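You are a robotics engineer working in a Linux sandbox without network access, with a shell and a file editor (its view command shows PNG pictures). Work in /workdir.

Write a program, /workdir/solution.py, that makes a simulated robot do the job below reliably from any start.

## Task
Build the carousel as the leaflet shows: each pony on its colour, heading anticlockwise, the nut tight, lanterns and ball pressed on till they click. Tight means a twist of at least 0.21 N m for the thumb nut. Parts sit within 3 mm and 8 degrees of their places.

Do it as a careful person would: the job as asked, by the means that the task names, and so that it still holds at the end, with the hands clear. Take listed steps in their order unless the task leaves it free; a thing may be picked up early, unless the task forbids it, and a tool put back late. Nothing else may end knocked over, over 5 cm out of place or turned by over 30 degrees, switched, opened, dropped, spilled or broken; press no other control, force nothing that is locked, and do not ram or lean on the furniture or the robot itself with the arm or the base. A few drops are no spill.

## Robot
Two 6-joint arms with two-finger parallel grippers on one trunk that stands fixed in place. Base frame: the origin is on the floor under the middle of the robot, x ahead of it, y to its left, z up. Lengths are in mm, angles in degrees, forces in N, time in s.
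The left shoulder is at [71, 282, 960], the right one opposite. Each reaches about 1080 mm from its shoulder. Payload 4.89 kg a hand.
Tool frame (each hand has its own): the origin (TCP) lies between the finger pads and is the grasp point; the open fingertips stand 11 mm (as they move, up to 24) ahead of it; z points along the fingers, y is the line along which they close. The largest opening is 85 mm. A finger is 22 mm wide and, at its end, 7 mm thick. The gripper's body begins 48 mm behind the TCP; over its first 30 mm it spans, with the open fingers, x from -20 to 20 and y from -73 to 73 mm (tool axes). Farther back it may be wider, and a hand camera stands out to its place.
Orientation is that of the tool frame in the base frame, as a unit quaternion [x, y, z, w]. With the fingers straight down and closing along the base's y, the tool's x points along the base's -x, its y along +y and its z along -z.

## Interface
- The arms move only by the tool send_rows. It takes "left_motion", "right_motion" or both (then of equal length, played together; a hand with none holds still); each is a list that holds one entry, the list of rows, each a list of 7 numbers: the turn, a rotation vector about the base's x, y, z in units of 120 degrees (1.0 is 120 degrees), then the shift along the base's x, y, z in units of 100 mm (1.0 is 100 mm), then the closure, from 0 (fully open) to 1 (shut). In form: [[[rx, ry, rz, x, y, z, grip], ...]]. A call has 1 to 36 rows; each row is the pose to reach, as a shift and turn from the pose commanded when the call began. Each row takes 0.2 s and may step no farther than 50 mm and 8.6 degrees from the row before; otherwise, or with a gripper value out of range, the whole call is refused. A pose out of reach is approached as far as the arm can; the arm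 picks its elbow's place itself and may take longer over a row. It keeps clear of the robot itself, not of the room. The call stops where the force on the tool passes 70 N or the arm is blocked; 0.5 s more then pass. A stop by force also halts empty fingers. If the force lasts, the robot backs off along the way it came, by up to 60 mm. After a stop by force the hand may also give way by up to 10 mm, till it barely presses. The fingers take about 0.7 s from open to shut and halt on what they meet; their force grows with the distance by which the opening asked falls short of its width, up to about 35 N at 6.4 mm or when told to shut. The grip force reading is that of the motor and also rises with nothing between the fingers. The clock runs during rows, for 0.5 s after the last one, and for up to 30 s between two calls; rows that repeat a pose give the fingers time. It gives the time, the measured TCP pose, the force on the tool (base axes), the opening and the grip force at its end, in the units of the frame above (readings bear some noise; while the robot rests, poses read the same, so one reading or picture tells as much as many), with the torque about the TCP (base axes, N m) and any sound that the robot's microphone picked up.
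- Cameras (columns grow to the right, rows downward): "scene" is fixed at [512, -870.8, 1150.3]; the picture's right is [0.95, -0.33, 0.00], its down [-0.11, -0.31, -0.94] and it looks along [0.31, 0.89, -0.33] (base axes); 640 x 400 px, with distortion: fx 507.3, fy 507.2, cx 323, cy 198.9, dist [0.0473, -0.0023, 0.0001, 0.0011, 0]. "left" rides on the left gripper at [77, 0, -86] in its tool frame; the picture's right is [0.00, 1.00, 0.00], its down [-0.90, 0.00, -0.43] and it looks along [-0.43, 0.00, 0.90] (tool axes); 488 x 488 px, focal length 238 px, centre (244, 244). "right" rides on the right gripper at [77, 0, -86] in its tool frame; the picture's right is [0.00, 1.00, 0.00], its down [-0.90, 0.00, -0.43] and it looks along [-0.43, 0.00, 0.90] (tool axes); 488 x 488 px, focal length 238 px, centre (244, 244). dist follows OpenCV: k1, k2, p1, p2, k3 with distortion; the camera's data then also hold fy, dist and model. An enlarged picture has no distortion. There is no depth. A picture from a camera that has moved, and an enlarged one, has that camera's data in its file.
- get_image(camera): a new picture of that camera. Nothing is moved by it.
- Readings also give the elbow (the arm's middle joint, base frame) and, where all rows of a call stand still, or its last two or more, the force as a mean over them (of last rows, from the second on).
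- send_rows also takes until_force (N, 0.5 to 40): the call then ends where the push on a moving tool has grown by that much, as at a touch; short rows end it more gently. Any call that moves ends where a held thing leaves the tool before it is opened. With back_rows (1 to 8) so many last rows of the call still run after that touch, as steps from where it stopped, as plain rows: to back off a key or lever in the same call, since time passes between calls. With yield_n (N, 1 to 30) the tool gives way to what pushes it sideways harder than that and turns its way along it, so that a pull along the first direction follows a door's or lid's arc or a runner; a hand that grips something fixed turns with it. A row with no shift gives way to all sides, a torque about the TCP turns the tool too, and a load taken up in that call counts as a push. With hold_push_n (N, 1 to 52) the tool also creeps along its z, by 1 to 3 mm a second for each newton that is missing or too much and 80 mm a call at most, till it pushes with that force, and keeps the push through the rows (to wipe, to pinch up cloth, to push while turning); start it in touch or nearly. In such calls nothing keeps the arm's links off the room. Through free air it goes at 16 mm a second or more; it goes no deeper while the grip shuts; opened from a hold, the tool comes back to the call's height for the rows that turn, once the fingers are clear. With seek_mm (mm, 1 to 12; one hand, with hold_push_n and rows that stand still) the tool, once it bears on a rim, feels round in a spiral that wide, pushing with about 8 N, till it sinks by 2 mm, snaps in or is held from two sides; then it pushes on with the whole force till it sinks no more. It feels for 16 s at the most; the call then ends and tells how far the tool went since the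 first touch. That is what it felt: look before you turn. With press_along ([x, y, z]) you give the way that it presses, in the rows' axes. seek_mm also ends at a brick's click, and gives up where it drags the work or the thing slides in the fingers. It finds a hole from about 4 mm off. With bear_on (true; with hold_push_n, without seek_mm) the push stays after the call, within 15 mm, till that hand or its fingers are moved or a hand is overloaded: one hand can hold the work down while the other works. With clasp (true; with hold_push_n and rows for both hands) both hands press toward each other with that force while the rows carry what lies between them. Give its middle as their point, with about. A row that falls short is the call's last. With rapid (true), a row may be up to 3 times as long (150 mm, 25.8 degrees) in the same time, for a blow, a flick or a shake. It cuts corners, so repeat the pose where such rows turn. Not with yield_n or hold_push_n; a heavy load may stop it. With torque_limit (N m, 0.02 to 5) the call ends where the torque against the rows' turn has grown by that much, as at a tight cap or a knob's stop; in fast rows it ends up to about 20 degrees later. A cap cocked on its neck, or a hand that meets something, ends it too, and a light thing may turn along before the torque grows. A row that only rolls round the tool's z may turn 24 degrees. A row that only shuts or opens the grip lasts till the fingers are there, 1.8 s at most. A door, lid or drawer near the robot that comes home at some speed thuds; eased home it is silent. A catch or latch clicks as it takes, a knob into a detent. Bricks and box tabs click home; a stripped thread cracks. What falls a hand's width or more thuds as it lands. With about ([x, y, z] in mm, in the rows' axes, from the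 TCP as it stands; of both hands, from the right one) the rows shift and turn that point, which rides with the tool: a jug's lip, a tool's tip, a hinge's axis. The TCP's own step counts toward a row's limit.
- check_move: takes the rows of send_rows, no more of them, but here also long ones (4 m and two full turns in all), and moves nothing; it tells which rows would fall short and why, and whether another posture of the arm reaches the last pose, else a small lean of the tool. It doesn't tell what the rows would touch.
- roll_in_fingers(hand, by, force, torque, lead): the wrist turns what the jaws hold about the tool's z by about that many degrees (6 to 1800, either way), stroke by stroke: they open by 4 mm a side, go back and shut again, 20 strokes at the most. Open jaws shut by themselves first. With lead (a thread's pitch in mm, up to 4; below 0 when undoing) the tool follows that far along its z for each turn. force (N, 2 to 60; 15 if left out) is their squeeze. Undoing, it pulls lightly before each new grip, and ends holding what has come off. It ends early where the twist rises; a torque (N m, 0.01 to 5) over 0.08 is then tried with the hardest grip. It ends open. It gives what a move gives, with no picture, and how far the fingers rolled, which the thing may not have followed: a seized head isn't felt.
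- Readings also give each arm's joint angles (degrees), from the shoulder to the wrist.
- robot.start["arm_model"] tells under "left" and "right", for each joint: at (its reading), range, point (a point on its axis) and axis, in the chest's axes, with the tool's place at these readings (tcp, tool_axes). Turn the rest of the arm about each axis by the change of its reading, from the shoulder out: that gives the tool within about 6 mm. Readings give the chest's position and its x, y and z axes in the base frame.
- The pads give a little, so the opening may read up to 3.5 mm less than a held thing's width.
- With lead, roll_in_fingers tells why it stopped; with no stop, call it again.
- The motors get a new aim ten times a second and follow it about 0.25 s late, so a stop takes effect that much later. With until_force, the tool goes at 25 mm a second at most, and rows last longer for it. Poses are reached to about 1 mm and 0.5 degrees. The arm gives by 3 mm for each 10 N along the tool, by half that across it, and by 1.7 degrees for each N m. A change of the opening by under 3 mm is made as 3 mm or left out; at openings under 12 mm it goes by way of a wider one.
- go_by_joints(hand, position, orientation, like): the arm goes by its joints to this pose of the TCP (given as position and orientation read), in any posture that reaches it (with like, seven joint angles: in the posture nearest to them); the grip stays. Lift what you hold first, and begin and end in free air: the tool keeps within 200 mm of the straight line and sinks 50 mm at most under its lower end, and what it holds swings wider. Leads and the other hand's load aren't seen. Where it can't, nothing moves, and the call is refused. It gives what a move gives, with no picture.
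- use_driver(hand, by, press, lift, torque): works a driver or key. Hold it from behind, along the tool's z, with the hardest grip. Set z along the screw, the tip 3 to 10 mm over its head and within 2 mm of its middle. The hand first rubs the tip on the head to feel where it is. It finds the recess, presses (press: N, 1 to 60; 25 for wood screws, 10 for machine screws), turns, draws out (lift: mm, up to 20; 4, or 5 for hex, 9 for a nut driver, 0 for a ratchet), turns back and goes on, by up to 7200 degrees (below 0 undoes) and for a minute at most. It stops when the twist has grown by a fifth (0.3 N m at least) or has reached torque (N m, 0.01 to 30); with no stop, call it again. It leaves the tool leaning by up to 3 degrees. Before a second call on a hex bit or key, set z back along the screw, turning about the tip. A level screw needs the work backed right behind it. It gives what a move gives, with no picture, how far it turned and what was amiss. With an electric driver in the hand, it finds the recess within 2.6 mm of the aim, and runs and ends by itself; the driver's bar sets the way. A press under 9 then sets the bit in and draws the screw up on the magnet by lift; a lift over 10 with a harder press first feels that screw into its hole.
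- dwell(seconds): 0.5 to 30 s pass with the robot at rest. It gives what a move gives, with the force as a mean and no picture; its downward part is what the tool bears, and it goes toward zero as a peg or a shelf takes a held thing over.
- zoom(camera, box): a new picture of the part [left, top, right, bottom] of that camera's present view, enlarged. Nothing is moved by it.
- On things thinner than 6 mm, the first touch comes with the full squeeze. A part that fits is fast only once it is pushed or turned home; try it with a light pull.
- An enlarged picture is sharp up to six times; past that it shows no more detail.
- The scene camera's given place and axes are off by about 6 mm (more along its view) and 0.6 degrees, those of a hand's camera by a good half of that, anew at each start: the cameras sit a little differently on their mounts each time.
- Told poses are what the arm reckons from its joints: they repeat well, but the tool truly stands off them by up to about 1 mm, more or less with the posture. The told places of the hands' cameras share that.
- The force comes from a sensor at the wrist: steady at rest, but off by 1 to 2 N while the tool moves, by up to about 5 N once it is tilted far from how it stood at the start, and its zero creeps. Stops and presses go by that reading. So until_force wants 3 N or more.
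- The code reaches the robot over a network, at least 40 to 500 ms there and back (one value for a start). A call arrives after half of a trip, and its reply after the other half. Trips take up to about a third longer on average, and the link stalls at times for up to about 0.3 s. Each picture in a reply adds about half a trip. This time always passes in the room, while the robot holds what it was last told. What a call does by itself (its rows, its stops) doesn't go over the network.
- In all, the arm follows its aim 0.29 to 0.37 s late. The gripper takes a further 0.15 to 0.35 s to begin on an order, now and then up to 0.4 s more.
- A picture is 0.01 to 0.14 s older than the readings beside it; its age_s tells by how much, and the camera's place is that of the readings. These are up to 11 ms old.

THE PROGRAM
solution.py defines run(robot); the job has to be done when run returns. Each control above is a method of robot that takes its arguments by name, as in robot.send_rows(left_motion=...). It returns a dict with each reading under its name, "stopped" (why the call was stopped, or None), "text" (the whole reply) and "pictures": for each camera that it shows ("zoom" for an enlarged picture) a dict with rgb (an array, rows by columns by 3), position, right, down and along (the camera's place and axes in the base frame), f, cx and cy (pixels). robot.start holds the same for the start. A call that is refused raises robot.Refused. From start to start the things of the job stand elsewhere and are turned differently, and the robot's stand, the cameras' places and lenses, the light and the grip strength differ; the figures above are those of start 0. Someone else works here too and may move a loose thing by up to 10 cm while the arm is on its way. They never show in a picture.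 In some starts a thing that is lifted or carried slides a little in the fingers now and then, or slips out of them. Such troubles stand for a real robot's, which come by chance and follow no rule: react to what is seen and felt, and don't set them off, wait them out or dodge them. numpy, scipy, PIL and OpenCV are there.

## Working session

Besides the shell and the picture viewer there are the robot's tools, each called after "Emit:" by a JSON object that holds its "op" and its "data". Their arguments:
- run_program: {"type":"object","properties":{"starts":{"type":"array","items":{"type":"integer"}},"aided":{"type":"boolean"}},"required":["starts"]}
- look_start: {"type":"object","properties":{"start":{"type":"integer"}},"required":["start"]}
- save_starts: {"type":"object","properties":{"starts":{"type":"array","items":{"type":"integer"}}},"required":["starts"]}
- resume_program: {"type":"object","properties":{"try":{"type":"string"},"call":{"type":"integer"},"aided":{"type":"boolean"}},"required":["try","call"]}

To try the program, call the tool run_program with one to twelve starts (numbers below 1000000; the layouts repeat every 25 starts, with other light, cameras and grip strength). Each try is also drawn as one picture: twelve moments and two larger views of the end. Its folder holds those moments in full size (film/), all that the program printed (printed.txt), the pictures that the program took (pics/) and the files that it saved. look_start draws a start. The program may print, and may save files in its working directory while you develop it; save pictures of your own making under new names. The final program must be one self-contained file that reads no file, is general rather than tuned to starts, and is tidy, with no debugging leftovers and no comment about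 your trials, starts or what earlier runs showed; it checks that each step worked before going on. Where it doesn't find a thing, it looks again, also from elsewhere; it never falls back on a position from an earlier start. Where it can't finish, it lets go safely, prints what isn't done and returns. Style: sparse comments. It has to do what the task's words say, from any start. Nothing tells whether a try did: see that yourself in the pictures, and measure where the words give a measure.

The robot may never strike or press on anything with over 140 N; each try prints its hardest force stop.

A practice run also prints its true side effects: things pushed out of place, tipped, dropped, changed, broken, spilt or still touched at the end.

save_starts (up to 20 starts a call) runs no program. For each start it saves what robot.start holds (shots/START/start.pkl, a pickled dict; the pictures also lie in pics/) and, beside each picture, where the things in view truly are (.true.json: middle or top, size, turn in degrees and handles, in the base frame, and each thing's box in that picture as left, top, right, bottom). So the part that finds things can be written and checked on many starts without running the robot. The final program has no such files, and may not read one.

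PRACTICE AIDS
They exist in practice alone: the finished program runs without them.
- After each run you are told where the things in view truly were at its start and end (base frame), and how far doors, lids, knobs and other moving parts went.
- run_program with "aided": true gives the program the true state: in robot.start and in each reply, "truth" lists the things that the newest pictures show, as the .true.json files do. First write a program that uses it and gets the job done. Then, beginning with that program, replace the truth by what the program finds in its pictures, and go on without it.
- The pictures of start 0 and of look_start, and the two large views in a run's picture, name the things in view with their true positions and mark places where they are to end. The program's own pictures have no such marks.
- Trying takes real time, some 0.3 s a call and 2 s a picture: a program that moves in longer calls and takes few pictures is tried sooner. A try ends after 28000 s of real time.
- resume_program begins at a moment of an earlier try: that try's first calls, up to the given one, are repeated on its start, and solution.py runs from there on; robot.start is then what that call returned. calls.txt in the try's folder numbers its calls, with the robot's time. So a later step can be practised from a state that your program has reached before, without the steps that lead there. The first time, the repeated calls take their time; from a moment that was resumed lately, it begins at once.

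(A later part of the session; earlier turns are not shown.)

```bash
cd /workdir; ls; wc -l src/*.py
```

```text
build.sh
dev
pics
res.sh
runs
shots
solution.py
src
start0
tab.py
tab2.py
  192 src/10_geometry.py
  214 src/20_parts.py
  302 src/30_vision.py
  155 src/40_world.py
  118 src/50_arm.py
  295 src/55_planner.py
  164 src/60_survey.py
  122 src/70_handling.py
  256 src/80_job.py
 1818 total
```

```bash
cd /workdir; cat src/80_job.py
```

```text
# ---------------------------------------------------------------- building

Step = namedtuple('Step', 'name parts place travel insert fasten', defaults=[None])
PROBES = np.vstack([np.zeros((2, 3)), 2 * heading(np.arange(0, 360, 90.0))])
TWIST = 0.3


class Builder(Handler):
    def steps(self):
        """The leaflet's steps. Within a step, the far side of the deck comes first."""
        bench, level = self.bench, 0
        far = bench.deck.pose[0, :3]

        def on_rod(part, level, fasten=None):
            return Step(part.name, [part], pose(p=level * UP), ROD_LENGTH - level, self.lower, fasten)

        for drum in bench.drums:
            yield on_rod(drum, level)
            level += drum.height
        for number, angle in enumerate(sorted(STUDS, key=lambda angle: -far @ heading(angle)), 1):
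            place = around(angle, STUD_RING)
            yield Step(f'lantern {number}', bench.lanterns, place, STUD_HEIGHT, self.press_on, self.push_home)
        for part, angle in sorted(zip(bench.ponies, SPOTS.values()), key=lambda pair: -far @ heading(pair[1])):
            yield Step(part.name, [part], around(angle, SPOT_RING) @ pose(turn(UP, 90.0)), TENON_HEIGHT, self.slot_in)
        for part in bench.canopy, bench.collar:
            yield on_rod(part, level)
            level += part.height
        yield on_rod(bench.nut, level + THREAD, self.tighten)
        yield on_rod(bench.ball, ROD_LENGTH - BALL_SOCKET, self.push_home)

    def over(self, arm, place, height):
        return shifted(self.bench.deck.pose @ place, height * UP) @ inverse(arm.held.local)

    def height(self, arm, place):
        return (arm.held.pose - self.bench.deck.pose @ place)[2, 3]

    def line_up(self, arm, step):
        """Holds the part over its place, by sight. Returns the place, spun as suits the arm, and the opening to use."""
        deck, part, height, place = self.bench.deck, arm.held, step.travel + HOVER, None
        for _ in range(5):
            kept = place is not None and self.planner.placing(arm, deck.pose @ place, step.travel, spin=False)
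            placing = kept or self.planner.placing(arm, deck.pose @ step.place, step.travel)
            if not placing:
                break
            place = inverse(deck.pose) @ placing[0]
            if kept and arm.near(self.over(arm, place, height), 4):
                return place, placing[1]
            self.go(arm, self.over(arm, place, height))
            if not self.look_in_hand(arm) and part.keyed:
                break
            if part is self.bench.canopy:
                self.watch_deck(arm.partner)
            else:
                self.check_deck(arm, place[:3, 3] + step.travel * UP)
        raise Trouble(f'the {part.name} does not line up')

    def lower(self, arm, place):
        """Lowers the held part to its place, feeling for the hole wherever it catches."""
        for _ in range(8):
            arm.feel(shifted(arm.pose, -(self.height(arm, place) + 3) * UP), 4, 2)
            caught = self.height(arm, place)
            if caught > 2.5:
                arm.press(7)
                arm.ease_off()
            if self.height(arm, place) > max(caught - 2, 2.5):
                arm.press(8, seek=5)
            if self.height(arm, place) < 2.5:
                return
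        raise Trouble(f'the {arm.held.name} does not go down')

    def slot_in(self, arm, place):
        """A pony would tip if it were dragged, so it is lifted between tries."""
        for aside in PROBES:
            arm.settle(shifted(self.over(arm, place, TENON_HEIGHT + 4), aside))
            arm.feel(shifted(self.over(arm, place, -4), aside), 3, 1.2)
            if self.height(arm, place) < TENON_HEIGHT / 2:
                return
            arm.move(shifted(arm.pose, (TENON_HEIGHT + 6 - self.height(arm, place)) * UP))
            if not self.look_in_hand(arm):
                break
            self.check_deck(arm, place[:3, 3] + TENON_HEIGHT * UP)
        raise Trouble(f'the {arm.held.name} does not go on')

    def press_on(self, arm, place):
        for force in 8, 8, 15:
            if not arm.clicked:
                arm.press(force, seek=5 if self.height(arm, place) > 4 else None)
        if not arm.clicked and self.height(arm, place) > 4:
            raise Trouble(f'the {arm.held.name} does not go on')

    def close_in(self, arm, part, hold, gap):
        """Takes a hand to `gap` mm before a pose that is given from a mounted part's middle, by sight."""
        if not arm.near(shifted(hold, part.middle), 10, 10):
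            self.go(arm, backed(shifted(hold, part.middle), 45))
            self.check_deck(arm, part.local[:3, 3])
        arm.settle(backed(shifted(hold, part.middle), gap))

    def push_home(self, part):
        """Presses on a part's top with the shut fingers till it clicks."""
        arm, hold = self.planner.from_above(part, part.width / 2, part.width / 2 + tip_reach(0), 0)
        self.park(arm.partner)
        arm.grip(0)
        self.close_in(arm, part, hold, 8)
        arm.clicked, top = False, shifted(hold, part.middle)
        arm.feel(shifted(top, -2 * UP), 4, 1)
        while not arm.clicked and arm.force[2] < 50 and (top - arm.pose)[2, 3] < 6:
            arm.play([shifted(arm.pose, -3 * UP)] * 3)
        arm.move(backed(arm.pose, 50))
        if not arm.clicked:
            raise Trouble(f'the {part.name} does not click')

    def thread_left(self, arm, nut):
        """Measures how far the nut is above the collar."""
        bench, place = self.bench, nut.local
        self.check_deck(arm, place[:3, 3])
        seen = nut.copy().put(nut.pose)
        if fit([arm.look(nut.middle, 70)], seen, bench.things(nut), [0.5, 0.5, 2, 0.5, 0.5, 0.5], [3, 1.5, 1]) > SEEN:
            nut.put(shifted(place, (seen.pose - nut.pose)[2, 3] * UP), bench.deck)
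        return (nut.local - bench.collar.local)[2, 3] - bench.collar.height

    def takes_twist(self, arm):
        """Turns the nut on in small steps, and tells whether it bears the twist that is wanted."""
        opening, zero, tight = arm.opening, arm.twist(), False
        arm.grip(0)
        for _ in range(25):
            tight = arm.torque[2] - zero > TWIST - 0.03 and arm.twist() - zero > TWIST - 0.03
            if tight:
                break
            arm.play([arm.pose @ pose(turn(UP, 2.0))] * 3)
        arm.grip(opening)
        return tight

    def tighten(self, nut):
        opening = nut.width + 14
        arm, hold = self.planner.from_above(nut, 5.5, tip_reach(nut.width) - 8, opening)
        arm.grip(opening)
        self.close_in(arm, nut, hold, 0)
        left = self.thread_left(arm, nut)
        for _ in range(8):
            self.close_in(arm, nut, hold, 0)
            arm.roll(np.clip(360 * (left + 1.5) / PITCH, 120, 720), TWIST)
            nut.put(shifted(nut.local, -np.clip(left, 0, PITCH) * UP), self.bench.deck)
            left = self.thread_left(arm, nut)
            if left < 1.5:
                self.close_in(arm, nut, hold, 0)
                if self.takes_twist(arm):
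                    return arm.move(backed(arm.pose, 50))
        raise Trouble('the nut does not get tight')

    def mount(self, arm, step):
        part = arm.held
        place, opening = self.line_up(arm, step)
        arm.settle(self.over(arm, place, step.travel + 4))
        arm.clicked = False
        step.insert(arm, place)
        self.release(arm, opening)
        part.put(place, self.bench.deck)
        part.fast = arm.clicked and step.fasten == self.push_home
        if not self.in_place([arm.look(part.middle, 2 * part.radius + 50)], part):
            raise Trouble(f'the {part.name} is not in its place')

    def sight_on_post(self, views, part, place, heights):
        """How well a part is seen over its place at the best of these heights, and its pose there."""
        bench, results = self.bench, []
        for height in heights:
            T = shifted(bench.deck.pose @ place, height * UP)
            showing = [view for view in views if view.holds(view.project(part.put(T).middle))]
            showing.sort(key=lambda view: norm(view.eye - part.middle))
            score = fit(showing[:3], part, bench.things(part), [2, 2, 3, 3, 3, 3], [3, 1.5, 1]) if showing else 0
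            results.append((score * (norm(part.middle - apply(T, part.centre)) < 5), part.pose))
        return max(results, key=lambda result: result[0])

    def in_place(self, views, part):
        place = part.local
        score, _ = self.sight_on_post(views, part, place, [0])
        part.put(place, self.bench.deck)
        return score > SEEN

    def back_off(self, arm):
        arm.ease_off()
        if arm.held and arm.holding:
            self.lift(arm)
        if arm.held and not arm.holding:
            arm.held.put(None)
            arm.held = None
        if not arm.held and arm.opening == 0 and arm.width > 5:
            arm.grip(min(arm.width + 12, OPEN))

    def recover(self, step, unsure):
        """Empties the hands and looks at everything anew. `unsure` are the parts let go at the step's place."""
        bench = self.bench
        for arm in self.arms:
            self.back_off(arm)
        self.find_deck()
        for arm in self.arms:
            if arm.held:
                self.put_aside(arm)
        views = [view for arm in self.arms for view in self.overview(arm)]
        for part in unsure:
            if not part.fast and not self.in_place(views, part):
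                part.put(None)
        loose = bench.loose()
        for part in [part for part in step.parts if part.local is None][:1]:
            score, T = self.sight_on_post(views, part, step.place, np.linspace(step.travel, 0, 2 + int(step.travel / 6)))
            part.put(T if score > 0.45 else None)
            loose = [other for other in loose if other is not part or part.local is None]
        self.take_stock(views, loose)

    def carry_out(self, step):
        parts = [part for part in step.parts if part.carrier is not self.bench.deck]

        def mounted():
            return [part for part in parts if part.carrier is self.bench.deck]

        for attempt in range(7):
            try:
                if attempt:
                    self.recover(step, mounted())
                if not mounted():
                    self.mount(self.fetch(parts, step.place, step.travel), step)
                for part in mounted():
                    if step.fasten and not part.fast:
                        step.fasten(part)
                        part.fast = True
                return True
            except (Trouble, self.robot.Refused) as trouble:
                print(f'{step.name}: {trouble}')
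        return False

    def let_go(self, arm):
        """Puts down what a hand still holds, and takes the hand away."""
        for action in self.back_off, lambda arm: arm.held and self.put_aside(arm), self.park:
            try:
                action(arm)
            except (Trouble, self.robot.Refused) as trouble:
                print(f'{arm.name} hand: {trouble}')

    def build(self):
        """Returns the names of the steps that are not done."""
        try:
            self.survey()
        except (Trouble, self.robot.Refused) as trouble:
            print(trouble)
            return ['all steps']
        steps = list(self.steps())
        while steps and self.carry_out(steps[0]):
            steps.pop(0)
        return [step.name for step in steps]


def run(robot):
    builder = Builder(robot)
    undone = builder.build()
    for arm in builder.arms:
        builder.let_go(arm)
    print('Not done: ' + ', '.join(undone) if undone else 'The carousel is built.')
```

```bash
cd /workdir; cat src/70_handling.py
```

```text
# ---------------------------------------------------------------- picking up and putting down

def nearest_match(part, T, old):
    """Of the poses in which a part looks the same as at T, the one nearest to an old pose."""
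    if part.keyed:
        return T
    if part.reversible and T[:3, 2] @ old[:3, 2] < 0:
        T = T @ pose(turn(X, 180), part.height * UP)
    return pose(swing(old[:3, 2], T[:3, 2]) @ old[:3, :3], T[:3, 3])


class Handler(Lookout):
    def __init__(self, robot):
        super().__init__(robot)
        self.planner = Planner(self.bench, self.arms)

    def look_again(self, arm, part):
        """Measures a loose part anew from where the arm stands."""
        bench, before = self.bench, part.pose
        view = arm.look(part.middle, 2 * part.radius + 50)
        score, T = bench.sighting([view], part, part.middle, 18)
        level = apply(before, part.points)[:, 2].min()
        close = fit([view], part, bench.things(part), [4, 4, 4, 4, 4, 8], [4, 2.5, 1.5, 1],
                    floor=lambda points: points[:, 2] - level, least=0.5)
        if close > 0.9 * max(score, SEEN):
            T = part.pose
        elif score < SEEN:
            part.put(before)
            raise Trouble(f'the {part.name} is not where it was')
        part.put(T if part is bench.canopy else nearest_match(part, T, before))

    def look_in_hand(self, arm):
        """Measures how the held part sits in the fingers. Tells whether it could be made out."""
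        part = arm.held
        if not arm.holding:
            raise Trouble(f'the {part.name} is not in the fingers')
        view, held, others = arm.look(part.middle, 2 * part.radius + 25), part.pose, self.bench.things(part)
        axes, pivot = arm.pose[:3, :3], apply(arm.pose, [0, 0, 15])
        best = fit([view], part, others, [0.8, 1, 0.8, 1, 2.5, 1], [3, 1.5, 1, 0.7], axes), part.pose
        twists = [0, 15, -15, 30, -30] + [45, -45, 60, -60, 75, -75, 90, -90] * part.keyed
        for slide, twist in [(7, 0), *((0, twist) for twist in twists)]:
            if best[0] < 0.45:
                part.put(shifted(turned(held, turn(axes[:, 1], twist), pivot), slide * unit(axes[:, 2] - UP)))
                score = fit([view], part, others, [4, 1.5, 4, 2, 8, 2], [4, 2.5, 1.5, 1, 0.7], axes)
                best = max(best, (score - 0.12, part.pose), key=lambda result: result[0])
        part.put(inverse(arm.pose) @ (best[1] if best[0] > SEEN else held), arm)
        return best[0] > SEEN

    def pick(self, plan):
        """Returns False, with the part left alone, if a close look shows that the plan does not suit."""
        arm, part, target, (_, _, width, opening) = plan.arm, plan.part, plan.pick, plan.holds
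        arm.grip(opening)
        for _ in range(3):
            self.go(arm, backed(target, STAND_OFF))
            before = part.pose
            self.look_again(arm, part)
            target = nearest_match(part, part.pose, before) @ inverse(before) @ target
            others = self.bench.things(part)
            if np.isinf(ease(arm, shifted(target, UP)[None], others, width, opening, part.rise)):
                return False
            if norm(backed(target, STAND_OFF)[:3, 3] - arm.pose[:3, 3]) < 15:
                break
        arm.move(backed(target, 50), 16)
        arm.settle(backed(target, 24))
        if arm.feel(target, 5):
            if norm(arm.pose[:3, 3] - target[:3, 3]) > 4:
                arm.move(backed(arm.pose, STAND_OFF))
                raise Trouble(f'something is in the way of the {part.name}')
            arm.move(shifted(arm.pose, 1.2 * UP))
        arm.grip(0)
        centred = arm.pose @ pose(p=apply(inverse(arm.pose), target[:3, 3])[1] * Y)
        arm.held, arm.span = part.put(inverse(centred) @ part.pose, arm), width
        self.lift(arm)
        self.look_in_hand(arm)
        return True

    def lift(self, arm):
        """Raises the held part till it is clear of what it may stand on."""
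        x, y, z = apply(inverse(self.bench.deck.pose), arm.held.middle)
        threaded = np.hypot(x, y) < 12
        arm.move(shifted(arm.pose, (arm.held.rise + threaded * max(ROD_LENGTH + arm.held.height / 2 - z, 0)) * UP), 7)

    def release(self, arm, opening):
        arm.ease_off()
        part, arm.held = arm.held, None
        part.put(part.pose)
        arm.grip(opening)
        arm.move(backed(arm.pose, STAND_OFF), 14)

    def set_down(self, arm, rest):
        part, placing = arm.held, self.planner.placing(arm, rest)
        if not placing:
            return self.put_aside(arm)
        rest, opening = placing
        self.go(arm, shifted(rest, HOVER * UP) @ inverse(part.local))
        self.look_in_hand(arm)
        arm.move(shifted(rest, 5 * UP) @ inverse(part.local))
        arm.feel(shifted(arm.pose, -12 * UP), 3, 1)
        self.release(arm, opening)
        part.put(rest)

    def put_aside(self, arm):
        part = arm.held
        as_held = [resting(part, part.pose[:3, :3], spot) for spot in self.bench.free_spots(part)]
        for rest in *self.planner.rest_poses(part), *as_held:
            if self.planner.placing(arm, rest):
                return self.set_down(arm, rest)
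        raise Trouble(f'there is no place for the {part.name}')

    def fetch(self, parts, place, travel):
        """Gets one of these like parts into a grip that suits its place on the deck. Returns the arm."""
        for _ in range(10):
            goal = self.bench.deck.pose @ place
            for arm in self.arms:
                if arm.held in parts and self.planner.placing(arm, goal, travel):
                    return arm
                if arm.held:
                    self.put_aside(arm)
            plan = self.planner.next_move([part for part in parts if part.carrier is None], goal, travel)
            if self.pick(plan) and plan.rest is not None:
                self.set_down(plan.arm, plan.rest)
        raise Trouble('no grip was found')
```

```bash
cd /workdir; cat src/50_arm.py src/60_survey.py
```

```text
# ---------------------------------------------------------------- an arm

class Trouble(Exception):
    """A step did not work out."""


def straight(start, end, step):
    """Poses on the straight way to `end`, at most `step` mm apart."""
    shift, spin = end[:3, 3] - start[:3, 3], rotvec(end[:3, :3] @ start[:3, :3].T)
    count = int(max(norm(shift) / step, norm(spin) / 6)) + 1
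    t = np.arange(1, count + 1)[:, None] / count
    return pose(rotation(t * spin) @ start[:3, :3], start[:3, 3] + t * shift)


class Arm:
    def __init__(self, robot, name, side):
        self.robot, self.name, self.side = robot, name, side
        self.lens, self.partner, self.parked = Lens(), None, arm_body(home(side), side)
        self.opening, self.held, self.span, self.clicked = OPEN, None, 0, False
        self.read(robot.start)

    def read(self, reply):
        R = Rotation.from_quat(reply[self.name + '_orientation']).as_matrix()
        self.pose, self.width = pose(R, reply[self.name + '_position']), reply[self.name + '_width']
        self.force = np.array(reply[self.name + '_contact_force'])
        self.torque = np.array(reply[self.name + '_wrist_torque'])
        self.clicked |= any(sound in reply.get('text', '').partition('heard')[2] for sound in ('snap', 'click'))

    @property
    def holding(self):
        return abs(self.width - self.span) < 4

    @property
    def body(self):
        return arm_body(self.pose, self.side)

    def play(self, poses, **options):
        """Goes through tool poses, one to a row. Returns why it was stopped, if it was."""
        base = self.pose
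        for first in range(0, len(poses), 20):
            batch = np.array(poses[first:first + 20])
            rows = np.column_stack([rotvec(batch[:, :3, :3] @ base[:3, :3].T) / 120, (batch[:, :3, 3] - base[:3, 3]) / 100,
                                    np.full(len(batch), 1 - self.opening / OPEN)])
            reply = self.robot.send_rows(**{self.name + '_motion': [rows.tolist()]}, **options)
            self.read(reply)
            base = batch[-1]
            if reply['stopped']:
                return reply['stopped']
            if not options and norm(self.pose[:3, 3] - base[:3, 3]) > 15 + 0.5 * norm(self.force):
                return f'the {self.name} arm fell short'
        return None

    def follow(self, poses):
        stopped = self.play([*poses, poses[-1], poses[-1]])
        if stopped:
            self.play([self.pose] * 2)
            raise Trouble(stopped)

    def move(self, target, step=12):
        self.follow(straight(self.pose, target, step))

    def near(self, target, distance, angle=2.5):
        return norm((self.pose - target)[:3, 3]) < distance and norm(rotvec(self.pose[:3, :3] @ target[:3, :3].T)) < angle

    def settle(self, target):
        self.move(target)
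        if not self.near(target, 1.2):
            self.move(target)
        if not self.near(target, 3):
            raise Trouble(f'the {self.name} arm fell short')

    def feel(self, target, force=4, step=5):
        """Goes toward a pose till the tool meets something. Tells whether it did."""
        return bool(self.play([*straight(self.pose, target, step), target], until_force=force))

    def press(self, force, seek=None):
        """Pushes straight down with a force; with `seek`, feels that far round for a hole first."""
        self.play([self.pose] * 2, hold_push_n=force, press_along=[0, 0, -1], **({'seek_mm': seek} if seek else {}))

    def ease_off(self):
        for _ in range(4):
            if self.force[2] > 3:
                self.play([shifted(self.pose, 0.4 * self.force[2] * UP)] * 3)

    def grip(self, opening):
        if opening != self.opening:
            self.opening = opening
            self.play([self.pose] * 4)

    def roll(self, angle, torque):
        """Screws down what is between the open fingers, till it takes this twist."""
        self.read(self.robot.roll_in_fingers(hand=self.name, by=angle, force=20, torque=torque, lead=PITCH))

    def twist(self):
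        """The torque against a clockwise turn, as a mean of readings at rest."""
        return np.mean([self.robot.dwell(seconds=0.5)[self.name + '_wrist_torque'][2] for _ in range(3)])

    def view(self, picture):
        held = [self.partner.held.copy().put(self.partner.held.pose)] if self.partner.held else []
        return View(picture, self.lens, self.width, self.partner.body, *held)

    def zoom(self, left, top, size):
        box = [int(left), int(top), int(left + size), int(top + size)]
        return self.robot.zoom(camera=self.name, box=box)['pictures']['zoom']

    def look(self, point, field):
        """An enlarged view, `field` mm wide, around a point."""
        p = apply(inverse(self.pose @ CAMERA @ self.lens.offset), point)
        scale = FOCAL / max(p[2], 30)
        size = int(np.clip(field * scale, PIXELS / 6 + 1, PIXELS))
        return self.view(self.zoom(*np.clip(PIXELS / 2 + scale * p[:2] - size / 2, 0, PIXELS - size), size))

    def look_around(self):
        """The camera's whole view at twice its resolution."""
        half = PIXELS // 2
        tiles = [[self.zoom(left, top, half) for left in (0, half)] for top in (0, half)]
        rgb = np.vstack([np.hstack([tile['rgb'] for tile in row]) for row in tiles])
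        return self.view({**tiles[0][0], 'rgb': rgb})
# ---------------------------------------------------------------- looking about

class Lookout:
    """Moves the arms about, and keeps what is known of the bench up to date."""

    # camera places over the board, for the left hand; the right one takes their mirror images
    EYES = [(-150, 130), (-170, 420), (-20, 330), (-20, 150), (-120, 520), (-260, 0)]

    def __init__(self, robot):
        self.robot, self.bench, self.arms = robot, Bench(), [Arm(robot, 'left', 1), Arm(robot, 'right', -1)]
        self.arms[1].partner, self.arms[0].partner = self.arms
        self.random = np.random.default_rng(0)

    def obstacles(self, arm):
        return self.bench.things(arm.held) if self.bench.board.local is not None else []

    def go(self, arm, target):
        if not arm.near(target, 3):
            self.park(arm.partner)
            arm.follow(route(arm, target, self.obstacles(arm)))

    def park(self, arm):
        """Takes an arm out of the other's way; with a part in its fingers it stays over the board."""
        target = home(arm.side)
        if arm.held:
            spots = apply(self.bench.board.pose, grid([-90, -130], arm.side * np.array([340, 280]), [190, 240]))
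            spins = turn(UP, np.arange(0, 360, 30.0)) @ arm.pose[:3, :3]
            poses = np.array([pose(R, spot - R @ apply(arm.held.local, arm.held.centre)) for spot in spots for R in spins])
            target = poses[np.argmax(solve_arm(poses, arm.side)[0].clip(max=20) + 0.01 * poses[:, 1, 2] * -arm.side)]
        if not arm.near(target, 10, 10):
            arm.follow(route(arm, target, self.obstacles(arm)))

    def aim(self, arm, point, distance, yaw, tilt=0, toward=None):
        """Takes a camera to `distance` from a point, with the hand leaning as reach demands. Tells whether it could."""
        toward = azimuth(point - arm_base(arm.side)) if toward is None else toward
        R = turn(heading(toward - 90), np.arange(tilt, 50, 4.0)) @ turn(UP, yaw) @ DOWN
        poses = pose(R, point - R @ (CAMERA[:3, 3] + distance * unit([-0.35, 0, 0.94])))
        room = sphere_gaps(poses, padded_hand(OPEN), [*self.obstacles(arm), self.bench.deck], 30, arm.side)
        fine = poses[(solve_arm(poses, arm.side)[0] > 4) & (room > 25)]
        if len(fine):
            self.go(arm, fine[0])
            arm.grip(OPEN)
        return len(fine) > 0

    def fit_deck(self, views, spread, reaches, point=np.zeros(3)):
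        """Fits the carousel to views; if it agrees, sets the deck upright so that this point of it keeps its place."""
        bench, carousel = self.bench, self.bench.carousel()
        score = fit(views, carousel, bench.scenery(), spread, reaches)
        if score > SEEN:
            R = turn(UP, azimuth(carousel.pose[:3, 0]))
            x, y, _ = apply(carousel.pose, point) - R @ point
            bench.deck.put(pose(R, [x, y, bench.deck.pose[2, 3]]))
        return score

    def find_deck(self):
        """Finds the deck wherever it stands."""
        for x, y, arm in itertools.product([560, 480], [200, 330, 60], [arm for arm in self.arms if not arm.held]):
            self.go(arm, pose(turn(Y, -20) @ DOWN, [x, arm.side * y, 1090]))
            view = arm.look_around()
            if spot_deck(view, self.bench.deck) > 0.2 if self.bench.board.local is None else self.follow_deck(view):
                return
        raise Trouble('the deck was not found')

    def follow_deck(self, view):
        """Looks for the deck, with all that is on it, round the place where it stood."""
        bench, known, carousel = self.bench, self.bench.deck.pose, self.bench.carousel()
        middle, places = carousel.middle, [known]
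        yaws = turn(UP, np.arange(-180, 180, 10.0)) @ known[:3, :3]
        for T in guesses(view, carousel, [bench.leaflet], middle, 150, yaws, 3):
            ray = apply(T, carousel.centre) - view.eye
            places.append(shifted(T, ray * (known - T)[2, 3] / ray[2]))
        results = []
        for T in places:
            bench.deck.put(T)
            results.append((self.fit_deck([view], [12, 12, 1, 0.3, 0.3, 6], [12, 8, 4, 2.5, 1.5]), bench.deck.pose))
        score, T = max(results, key=lambda result: result[0])
        bench.deck.put(T if score > SEEN else known)
        return score > SEEN

    def deck_views(self, arm):
        """Views of the bare deck from several sides, and where each has its spots."""
        bench, views, marks = self.bench, [], []
        toward = azimuth(bench.deck.pose[:3, 3] - arm_base(arm.side))
        for tilt, swerve, twist in (15, 0, 0), (22, 0, 75), (22, 0, -75), (35, -35 * arm.side, 0):
            if self.aim(arm, bench.deck.pose[:3, 3], 390, toward + swerve + twist, tilt, toward + swerve):
                view, seen = arm.look(bench.deck.pose[:3, 3], 240), deck()
                if spot_deck(view, seen) > 0.15:
                    balance_colours([view], seen) if not views else None
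                    if fit([view], seen, [], [5, 5, 10, 0.5, 0.5, 3], [4, 2, 1]) > SEEN:
                        views.append(view)
                        marks.append(view.local(apply(seen.pose, SPOT_RING * heading(np.array([*SPOTS.values()], float)))))
                        bench.deck.put(pose(turn(UP, azimuth(seen.pose[:3, 0])), seen.pose[:3, 3]))
        return views, marks

    def calibrate(self, arm):
        """Returns what the camera's place was found from: its views, their marks and the deck."""
        for _ in range(4):
            views, marks = self.deck_views(arm)
            if len(views) >= 3:
                balance_colours(views, self.bench.deck)
                T, miss = calibrate(views, self.bench.deck, marks)
                if miss < 1.5:
                    self.bench.deck.put(T)
                    return views, deck().put(T), marks
            arm.lens.offset = np.eye(4)
            self.find_deck()
        raise Trouble('the deck could not be measured')

    def touch_board(self, arm):
        """The height of the deck's top, from where this arm's fingertips meet the board; None if that fails."""
        bench = self.bench
        poses = pose(DOWN, np.array(bench.free_spots(bench.nut)) + (tip_reach(0) + 5) * UP)
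        merit = ease(arm, poses, bench.things(), 0, 0, 30)
        if np.isinf(merit.max()):
            return None
        arm.grip(0)
        self.go(arm, shifted(poses[merit.argmax()], 20 * UP))
        arm.feel(poses[merit.argmax()])
        touched = arm.feel(shifted(arm.pose, -11 * UP), step=1)
        level = arm.pose[2, 3] - tip_reach(0) + DECK_HEIGHT
        arm.move(shifted(arm.pose, 20 * UP))
        return level if touched and abs(level - bench.deck.pose[2, 3]) < 4 else None

    def check_deck(self, arm, point=np.zeros(3)):
        view = arm.look(apply(self.bench.deck.pose, point / 2), 280)
        if self.fit_deck([view], [3, 3, 1, 0.3, 0.3, 2], [5, 2.5, 1.2, 0.8], point) < SEEN:
            raise Trouble('the deck is not where it was')

    def watch_deck(self, arm):
        """Checks the deck from afar, which is less exact than what is known if it has not moved."""
        known = self.bench.deck.pose
        self.check_deck(arm)
        if norm(self.bench.deck.pose[:3, 3] - known[:3, 3]) < 4:
            self.bench.deck.put(known)

    def look_over(self, arm, eye):
        board, (x, y) = self.bench.board.pose, eye + self.random.uniform(-20, 20, 2)
        return [arm.look_around()] if self.aim(arm, apply(board, [x, y * arm.side, 346]), 0, azimuth(board[:3, 0])) else []

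    def overview(self, arm):
        return [view for eye in self.EYES[:3] for view in self.look_over(arm, eye)]

    def survey(self):
        bench, sights, views = self.bench, [], []
        self.find_deck()
        bench.lay_out()
        for arm in self.arms:
            sights.append(self.calibrate(arm))
            views += self.overview(arm)
        bench.set_level(bench.deck.pose[2, 3])
        bench.fit_fixtures(views)
        self.take_stock(views, bench.parts)
        levels = []
        for arm, sight in zip(self.arms[::-1], sights[::-1]):
            levels.append(calibrate(*sight, self.touch_board(arm))[0][2, 3])
        bench.set_level(np.mean(levels))

    def take_stock(self, views, parts):
        """Finds these parts in the views; for any that are missing, looks from other places too."""
        self.bench.scan(views, parts)
        for arm, eye in itertools.product(self.arms, self.EYES[3:]):
            missing = [part for part in parts if part.local is None]
            if missing:
                self.bench.scan(self.look_over(arm, eye), missing)
```

```bash
cd /workdir; cat src/55_planner.py
```

```text
# ---------------------------------------------------------------- planning grips and ways

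STAND_OFF, HOVER, MARGIN = 80.0, 16.0, 16.0
RETREAT = np.array([0, 10, 22, 36, 55, STAND_OFF])[:, None]
Holds = namedtuple('Holds', 'poses quality width opening')
Plan = namedtuple('Plan', 'merit arm part holds pick rest')


def side_grips(part, leans):
    tip, (low, high) = tip_reach(part.width), part.band
    band = np.linspace(low, high, 15)[:, None] * UP
    poses, quality = [], []
    for lean, level, depth in grid(leans, [-12, -8, -4, 0, 2.5, 5, 9], [3.5, 5.5, 8, 11, 16]):
        R = turn(Y, lean) @ DOWN
        x, _, z = R @ [[-11, 11], [0, 0], [tip, tip]]
        poses.append(pose(R, [depth - x.max() if lean < 0 else -depth - x.min(), 0,
                              low + level - z.min() if abs(lean) <= 90 else high - level - z.max()]))
        x, _, z = apply(inverse(poses[-1]), band).T
        covered = ramp(np.minimum.reduce([11 - abs(x), tip - z, z + 8]), -0.5, 5).mean() * (high - low)
        quality.append(min(covered / min(high - low, 18), 1))
    return np.array(poses), np.array(quality)


def end_grips(part):
    roll, shift, depth = grid([90, -90], [-4, 0, 4], [3.5, 5.5, 8, 11]).T
    R = turn(Y, 90.0) @ turn(UP, roll)
    poses = backed(pose(R, part.height / 2 * UP + shift[:, None] * Y), tip_reach(part.height) - depth[:, None])
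    return poses, 0.9 * ramp(depth, -0.5, 5) - 0.02 * abs(shift)


def knob_grips(part, leans, depths):
    yaw, lean, depth = grid(range(0, 360, 15), leans, depths).T
    R = turn(UP, yaw) @ turn(Y, lean) @ DOWN
    quality = 0.55 + 0.3 * ramp(abs(heading(yaw)[:, 1]), 0.1, 0.6) + 0.01 * depth - 0.003 * abs(lean)
    return backed(pose(R, np.mean(part.band) * UP), tip_reach(part.width) - depth[:, None]), quality


def grips(part, slack, anyhow=False, endwise=False):
    """Tool poses in a part's frame, and how surely each holds it; unless `anyhow`, those fit for mounting it."""
    if endwise:
        poses, quality = end_grips(part)
    elif part.keyed:
        poses, quality = knob_grips(part, *(range(-105, 106, 15), (4.5, 9, 15)) if anyhow else (range(-49, 50, 7), (9, 15)))
    else:
        poses, quality = side_grips(part, range(-168, 180, 12) if anyhow else range(-70, 85, 7))
    width = part.height if endwise else part.width
    keep = (quality > 0.25) & (sphere_gaps(poses, hand_spheres(width + 8), [part.copy().put(np.eye(4))], 2) > 1.5)
    return Holds(poses[keep], quality[keep] + slack / 30, width, width + slack)


def equivalents(part, T, flips=False):
    """Poses in which a part looks the same as at T: spun all round if it stands, in finer steps if it lies."""
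    angles = np.arange(0, 360, 360.0 if part.keyed else 15.0)
    if abs(T[2, 2]) < 0.6 and not part.keyed:
        angles = azimuth(T[2]) + grid([0, 180], [0, -4, 4, -8, 8, -14, 14, -22, 22, -32, 32, -45, 45]).sum(1)
    spins = T @ pose(turn(UP, angles))
    return np.vstack([spins, spins @ pose(turn(X, 180), part.height * UP)]) if flips and part.reversible else spins


def sphere_gaps(poses, spheres, things, beyond, side=None):
    """For each pose, the least gap between the things and spheres that ride on it; with a side, that arm's too."""
    radii = np.r_[spheres[:, 3], [LINK_RADIUS] * 8 if side else []]
    flat, least = poses.reshape(-1, 4, 4), []
    for batch in np.array_split(flat, 1 + len(flat) * len(radii) // 40000):
        centres = spheres[:, :3] @ batch[:, :3, :3].transpose(0, 2, 1) + batch[:, None, :3, 3]
        if side:
            centres = np.hstack([centres, solve_arm(batch, side)[2]])
        gaps = [thing.gaps(centres.reshape(-1, 3), np.tile(radii, len(batch)), beyond) for thing in things]
        least.append(np.min(gaps, 0).reshape(len(batch), len(radii)).min(1))
    return np.concatenate(least).reshape(poses.shape[:-2])


def padded_hand(width, rough=False):
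    """The hand's spheres, enlarged behind the fingers; or, roughly, the few that touch things first."""
    spheres = hand_spheres(width)
    spheres[:, 3] += 3 * (spheres[:, 2] < -15)
    return spheres[np.unique(np.argmax(spheres[:, :3] @ directions(40).T + spheres[:, 3:], 0))] if rough else spheres


def ease(arm, poses, things, width, opening, lift, rough=False):
    """How easily an arm gets its open hand to these poses and lifts a part from them; -inf if not at all."""
    things, rises = [*things, arm.partner.parked], np.linspace(0, lift, 2 + int(lift / 20))[:, None] * UP
    ways = [(opening, backed(poses[:, None], RETREAT[:1] if rough else RETREAT)),
            (width, shifted(poses[:, None], rises[-1:] if rough else rises))]
    spare, roll, _ = solve_arm(np.hstack([way for _, way in ways]), arm.side)
    room = np.where(spare.min(1) > 2, 8.0, 0)
    for gap, way in ways:
        some = room > 1
        if some.any():
            room[some] = np.minimum(room[some], sphere_gaps(way[some], padded_hand(gap, rough), things, 8, arm.side).min(1))
    merit = 0.6 * np.sqrt(ramp(room, 1, 8)) + 0.4 * np.sqrt(ramp(spare.min(1), 2, 30)) - 0.0004 * abs(roll[:, 0])
    return np.where(room > 1, merit, -np.inf)


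class Options:
    """Tool poses, by grip and by the part's turn about its axis, at which a part may be taken or left.

    Their merits start as quick upper bounds and are made exact when they matter.
    """

    def __init__(self, arms, places, holds, things, lift):
        self.arms, self.holds, self.poses = arms, holds, places[None] @ holds.poses[:, None]
        self.terms = things, holds.width, holds.opening, lift
        rough = [ease(arm, self.poses.reshape(-1, 4, 4), *self.terms, rough=True) for arm in arms]
        self.merit = np.reshape(rough, (len(arms), *self.poses.shape[:2]))
        self.exact = np.isinf(self.merit)

    def refine(self, k, grip):
        merit, exact = self.merit[k, grip], self.exact[k, grip]
        if exact[merit.argmax()]:
            return False
        rows = np.argsort(np.where(exact, np.inf, -merit))[:min(4, np.sum(~exact))]
        merit[rows], exact[rows] = ease(self.arms[k], self.poses[grip, rows], *self.terms), True
        return True


def choose(*options, least=-1.0):
    """The merit and the arm of the best grip that suits all the options, and the tool's pose at the first."""
    first = options[0]
    total = first.holds.quality + sum(each.merit.max(2) for each in options)
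    while total.max() > least:
        k, grip = np.unravel_index(total.argmax(), total.shape)
        if not any(each.refine(k, grip) for each in options):
            return total.max(), first.arms[k], first.poses[grip, first.merit[k, grip].argmax()]
        total[k, grip] = first.holds.quality[grip] + sum(each.merit[k, grip].max() for each in options)
    return None


def paced(poses, room):
    """Picks rows from a finely drawn way; the last is repeated, so that the corner is not cut."""
    shifts = norm(np.diff(poses[:, :3, 3], axis=0), axis=1)
    turns = norm(rotvec(poses[1:, :3, :3] @ poses[:-1, :3, :3].transpose(0, 2, 1)), axis=1)
    step = np.clip(room[:len(shifts)], 9, 40)
    clock = np.cumsum(np.maximum(shifts / step, turns / np.minimum(6, 2 + step / 4)))
    return poses[[*np.searchsorted(clock, np.arange(1, clock[-1])) + 1, -1, -1]]


def route(arm, target, things):
    """Rows that take an arm and what it holds to a pose, clear of the things; slow where it is tight."""
    things, spheres = [*things, arm.partner.body], padded_hand(max(arm.width, arm.opening))
    if arm.held:
        points = apply(arm.held.local, arm.held.points[::1 + len(arm.held.points) // 250])
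        spheres = np.vstack([spheres, np.column_stack([points, np.zeros(len(points))])])
    ends = np.array([arm.pose, target])
    tight = sphere_gaps(ends, spheres, things, MARGIN, arm.side) - 1
    reach = min(0, solve_arm(arm.pose, arm.side)[0] - 1)
    nearby = [shifted(backed(ends, back), rise * UP) for back, rise in grid([0, 50, 110], [0, 35, 75, 120])]
    nodes = configuration(np.vstack(nearby), arm.side)
    random = np.random.default_rng(int(norm(ends) * 1000))
    noise = random.normal([-30, 0, 70, 0, 0, 0], [70, 70, 60, 18, 18, 40], (120, 6)) * np.linspace(0.3, 1.4, 120)[:, None]
    nodes = np.vstack([nodes, nodes[0] + random.uniform(-0.3, 1.3, (120, 1)).clip(0, 1) * (nodes[1] - nodes[0]) + noise])

    def span(a, b):
        return norm((b - a) * [1, 1, 1, 3, 3, 1.7], axis=-1)

    def free(way):
        poses = tool_pose(way, arm.side)
        wanted = np.minimum(MARGIN, (tight + 0.1 * np.maximum(span(way[:, None], nodes[:2]) - 40, 0)).min(1))
        return ((solve_arm(poses, arm.side)[0] >= reach) & (abs(way[:, 5]) < 175)
                & (sphere_gaps(poses, spheres, things, MARGIN, arm.side) >= wanted))

    def passable(a, b):
        way = np.linspace(a, b, 2 + int(span(a, b) / 10))
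        return free(way[::5]).all() and free(way).all()

    queue, left = [(0, 0, [0])], {0, 1, *np.flatnonzero(free(nodes))}
    while queue:
        _, length, path = heapq.heappop(queue)
        if path[-1] not in left or len(path) > 1 and not passable(*nodes[path[-2:]]):
            continue
        if path[-1] == 1:
            legs = [tool_pose(np.linspace(a, b, 3 + int(span(a, b) / 4)), arm.side) for a, b in zip(nodes[path], nodes[path[1:]])]
            return np.vstack([paced(leg, sphere_gaps(leg[::3], spheres, things, 45, arm.side).repeat(3)) for leg in legs])
        left.remove(path[-1])
        for k in left:
            so_far = length + span(nodes[path[-1]], nodes[k]) + 40
            heapq.heappush(queue, (so_far + 1.5 * span(nodes[k], nodes[1]), so_far, path + [k]))
    raise Trouble('no free way was found')


def resting(part, R, spot):
    return pose(R, spot - R @ part.centre * [1, 1, 0] - (part.points @ R[2]).min() * UP)


def better(*plans):
    return max(filter(None, plans), key=lambda plan: plan.merit, default=None)


class Planner:
    SLACKS, GOOD = (14, 8), 1.9

    def __init__(self, bench, arms):
        self.bench, self.arms = bench, arms

    def taking(self, part, holds, without=()):
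        places = equivalents(part, part.pose, flips=True)
        return Options(self.arms, places, holds, self.bench.things(part, *without), part.rise)

    def leaving(self, part, holds, goal, travel=0):
        return Options(self.arms, equivalents(part, goal), holds, self.bench.things(part), travel + HOVER)

    def placing(self, arm, goal, travel=0, spin=True):
        """The goal, spun about its axis as suits the arm and the part that it holds; and the opening to use."""
        part = arm.held
        places = equivalents(part, goal, flips=True) if spin else goal[None]
        for slack in *self.SLACKS, 5:
            holds = Holds(inverse(part.local)[None], np.zeros(1), arm.span, arm.span + slack)
            found = choose(Options([arm], places, holds, self.bench.things(part), travel + HOVER))
            if found:
                return found[2] @ part.local, holds.opening
        return None

    def from_above(self, part, depth, back, opening):
        """An arm, and its most upright pose from a mounted part's middle, `back` mm before a point `depth` mm in its top."""
        point = apply(part.pose, (part.height - depth) * UP)
        arms = sorted(self.arms, key=lambda arm: norm(point - arm_base(arm.side)))
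        swerve, twist = grid([0, -40, 40], [0, -90, 90]).T
        for lean, arm in itertools.product(np.arange(0, 60, 3.0), arms):
            toward = azimuth(point - arm_base(arm.side))
            poses = backed(pose(turn(heading(toward + swerve - 90), lean) @ turn(UP, toward + twist) @ DOWN, point), back)
            merit = ease(arm, poses, self.bench.things(part), opening, opening, 0)
            if np.isfinite(merit.max()):
                return arm, shifted(poses[merit.argmax()], -part.middle)
        raise Trouble(f'the top of the {part.name} cannot be reached')

    def direct(self, parts, arrivals):
        """The best way to take one of these like parts and leave it at the goal in one grip."""
        best = None
        for leaving in arrivals:
            for part in parts:
                found = choose(self.taking(part, leaving.holds), leaving, least=best.merit if best else -1)
                if found:
                    best = Plan(*found[:2], part, leaving.holds, found[2], None)
            if best:
                break
        return best

    def rest_poses(self, part):
        """Poses in which a part may be set down for a while."""
        upright = turn(UP, np.arange(0, 360, 45.0 if part.keyed else 360))
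        lying = turn(UP, np.array([180.0, 135, 225, 90, 270])) @ turn(Y, part.lies) if part.lies else []
        return [resting(part, R, spot) for spot in self.bench.free_spots(part) for R in (*upright, *lying)]

    def any_holds(self, part, slacks):
        kinds = (False, True) if part.lies and abs(part.pose[2, 2]) < 0.6 else (False,)
        return [grips(part, slack, anyhow=True, endwise=endwise) for slack in slacks for endwise in kinds]

    def regrip(self, part, arrivals=None, slacks=SLACKS):
        """A way to set a part down out of the way, or so that it can be carried to the goal from there."""
        before, best = part.pose, None
        for holds in self.any_holds(part, slacks):
            taking = self.taking(part, holds)
            for rest in self.rest_poses(part) if choose(taking) else []:
                found = choose(taking, self.leaving(part, holds, rest), least=best.merit if best else -1)
                onward = found and arrivals and self.direct([part.put(rest)], arrivals)
                part.put(before)
                if found and (onward or not arrivals):
                    merit = min(found[0], onward.merit if onward else np.inf)
                    best = better(best, Plan(merit, found[1], part, holds, found[2], rest))
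                    if merit > self.GOOD + 0.35:
                        return best
            if best:
                break
        return best

    def blockers(self, part, slacks):
        """Loose parts that have to be moved before this one can be gripped."""
        near = [other for other in self.bench.loose() if other.local is not None and other is not part]
        near = sorted(near, key=lambda other: norm(other.middle - part.middle))[:5]
        for holds in self.any_holds(part, slacks):
            free = choose(self.taking(part, holds, near))
            if free:
                for other in near[::-1]:
                    fewer = [each for each in near if each is not other]
                    near = fewer if choose(self.taking(part, holds, fewer), least=free[0] - 0.25) else near
                return near
        return []

    def next_move(self, parts, goal, travel):
        """What to pick up next so that one of these like parts gets to the goal."""
        name, parts = parts[0].name, [part for part in parts if part.local is not None]
        if not parts:
            raise Trouble(f'the {name} was not found')
        arrivals = [self.leaving(parts[0], grips(parts[0], slack), goal, travel) for slack in self.SLACKS]
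        best = self.direct(parts, arrivals)
        for slacks in self.SLACKS, (5,):
            for part in parts:
                if not best or best.merit < self.GOOD:
                    best = better(best, self.regrip(part, arrivals, slacks))
            for part in parts:
                for other in self.blockers(part, slacks) if not best else []:
                    best = best or self.regrip(other)
            if best:
                return best
        raise Trouble(f'the {name} cannot be reached')
```

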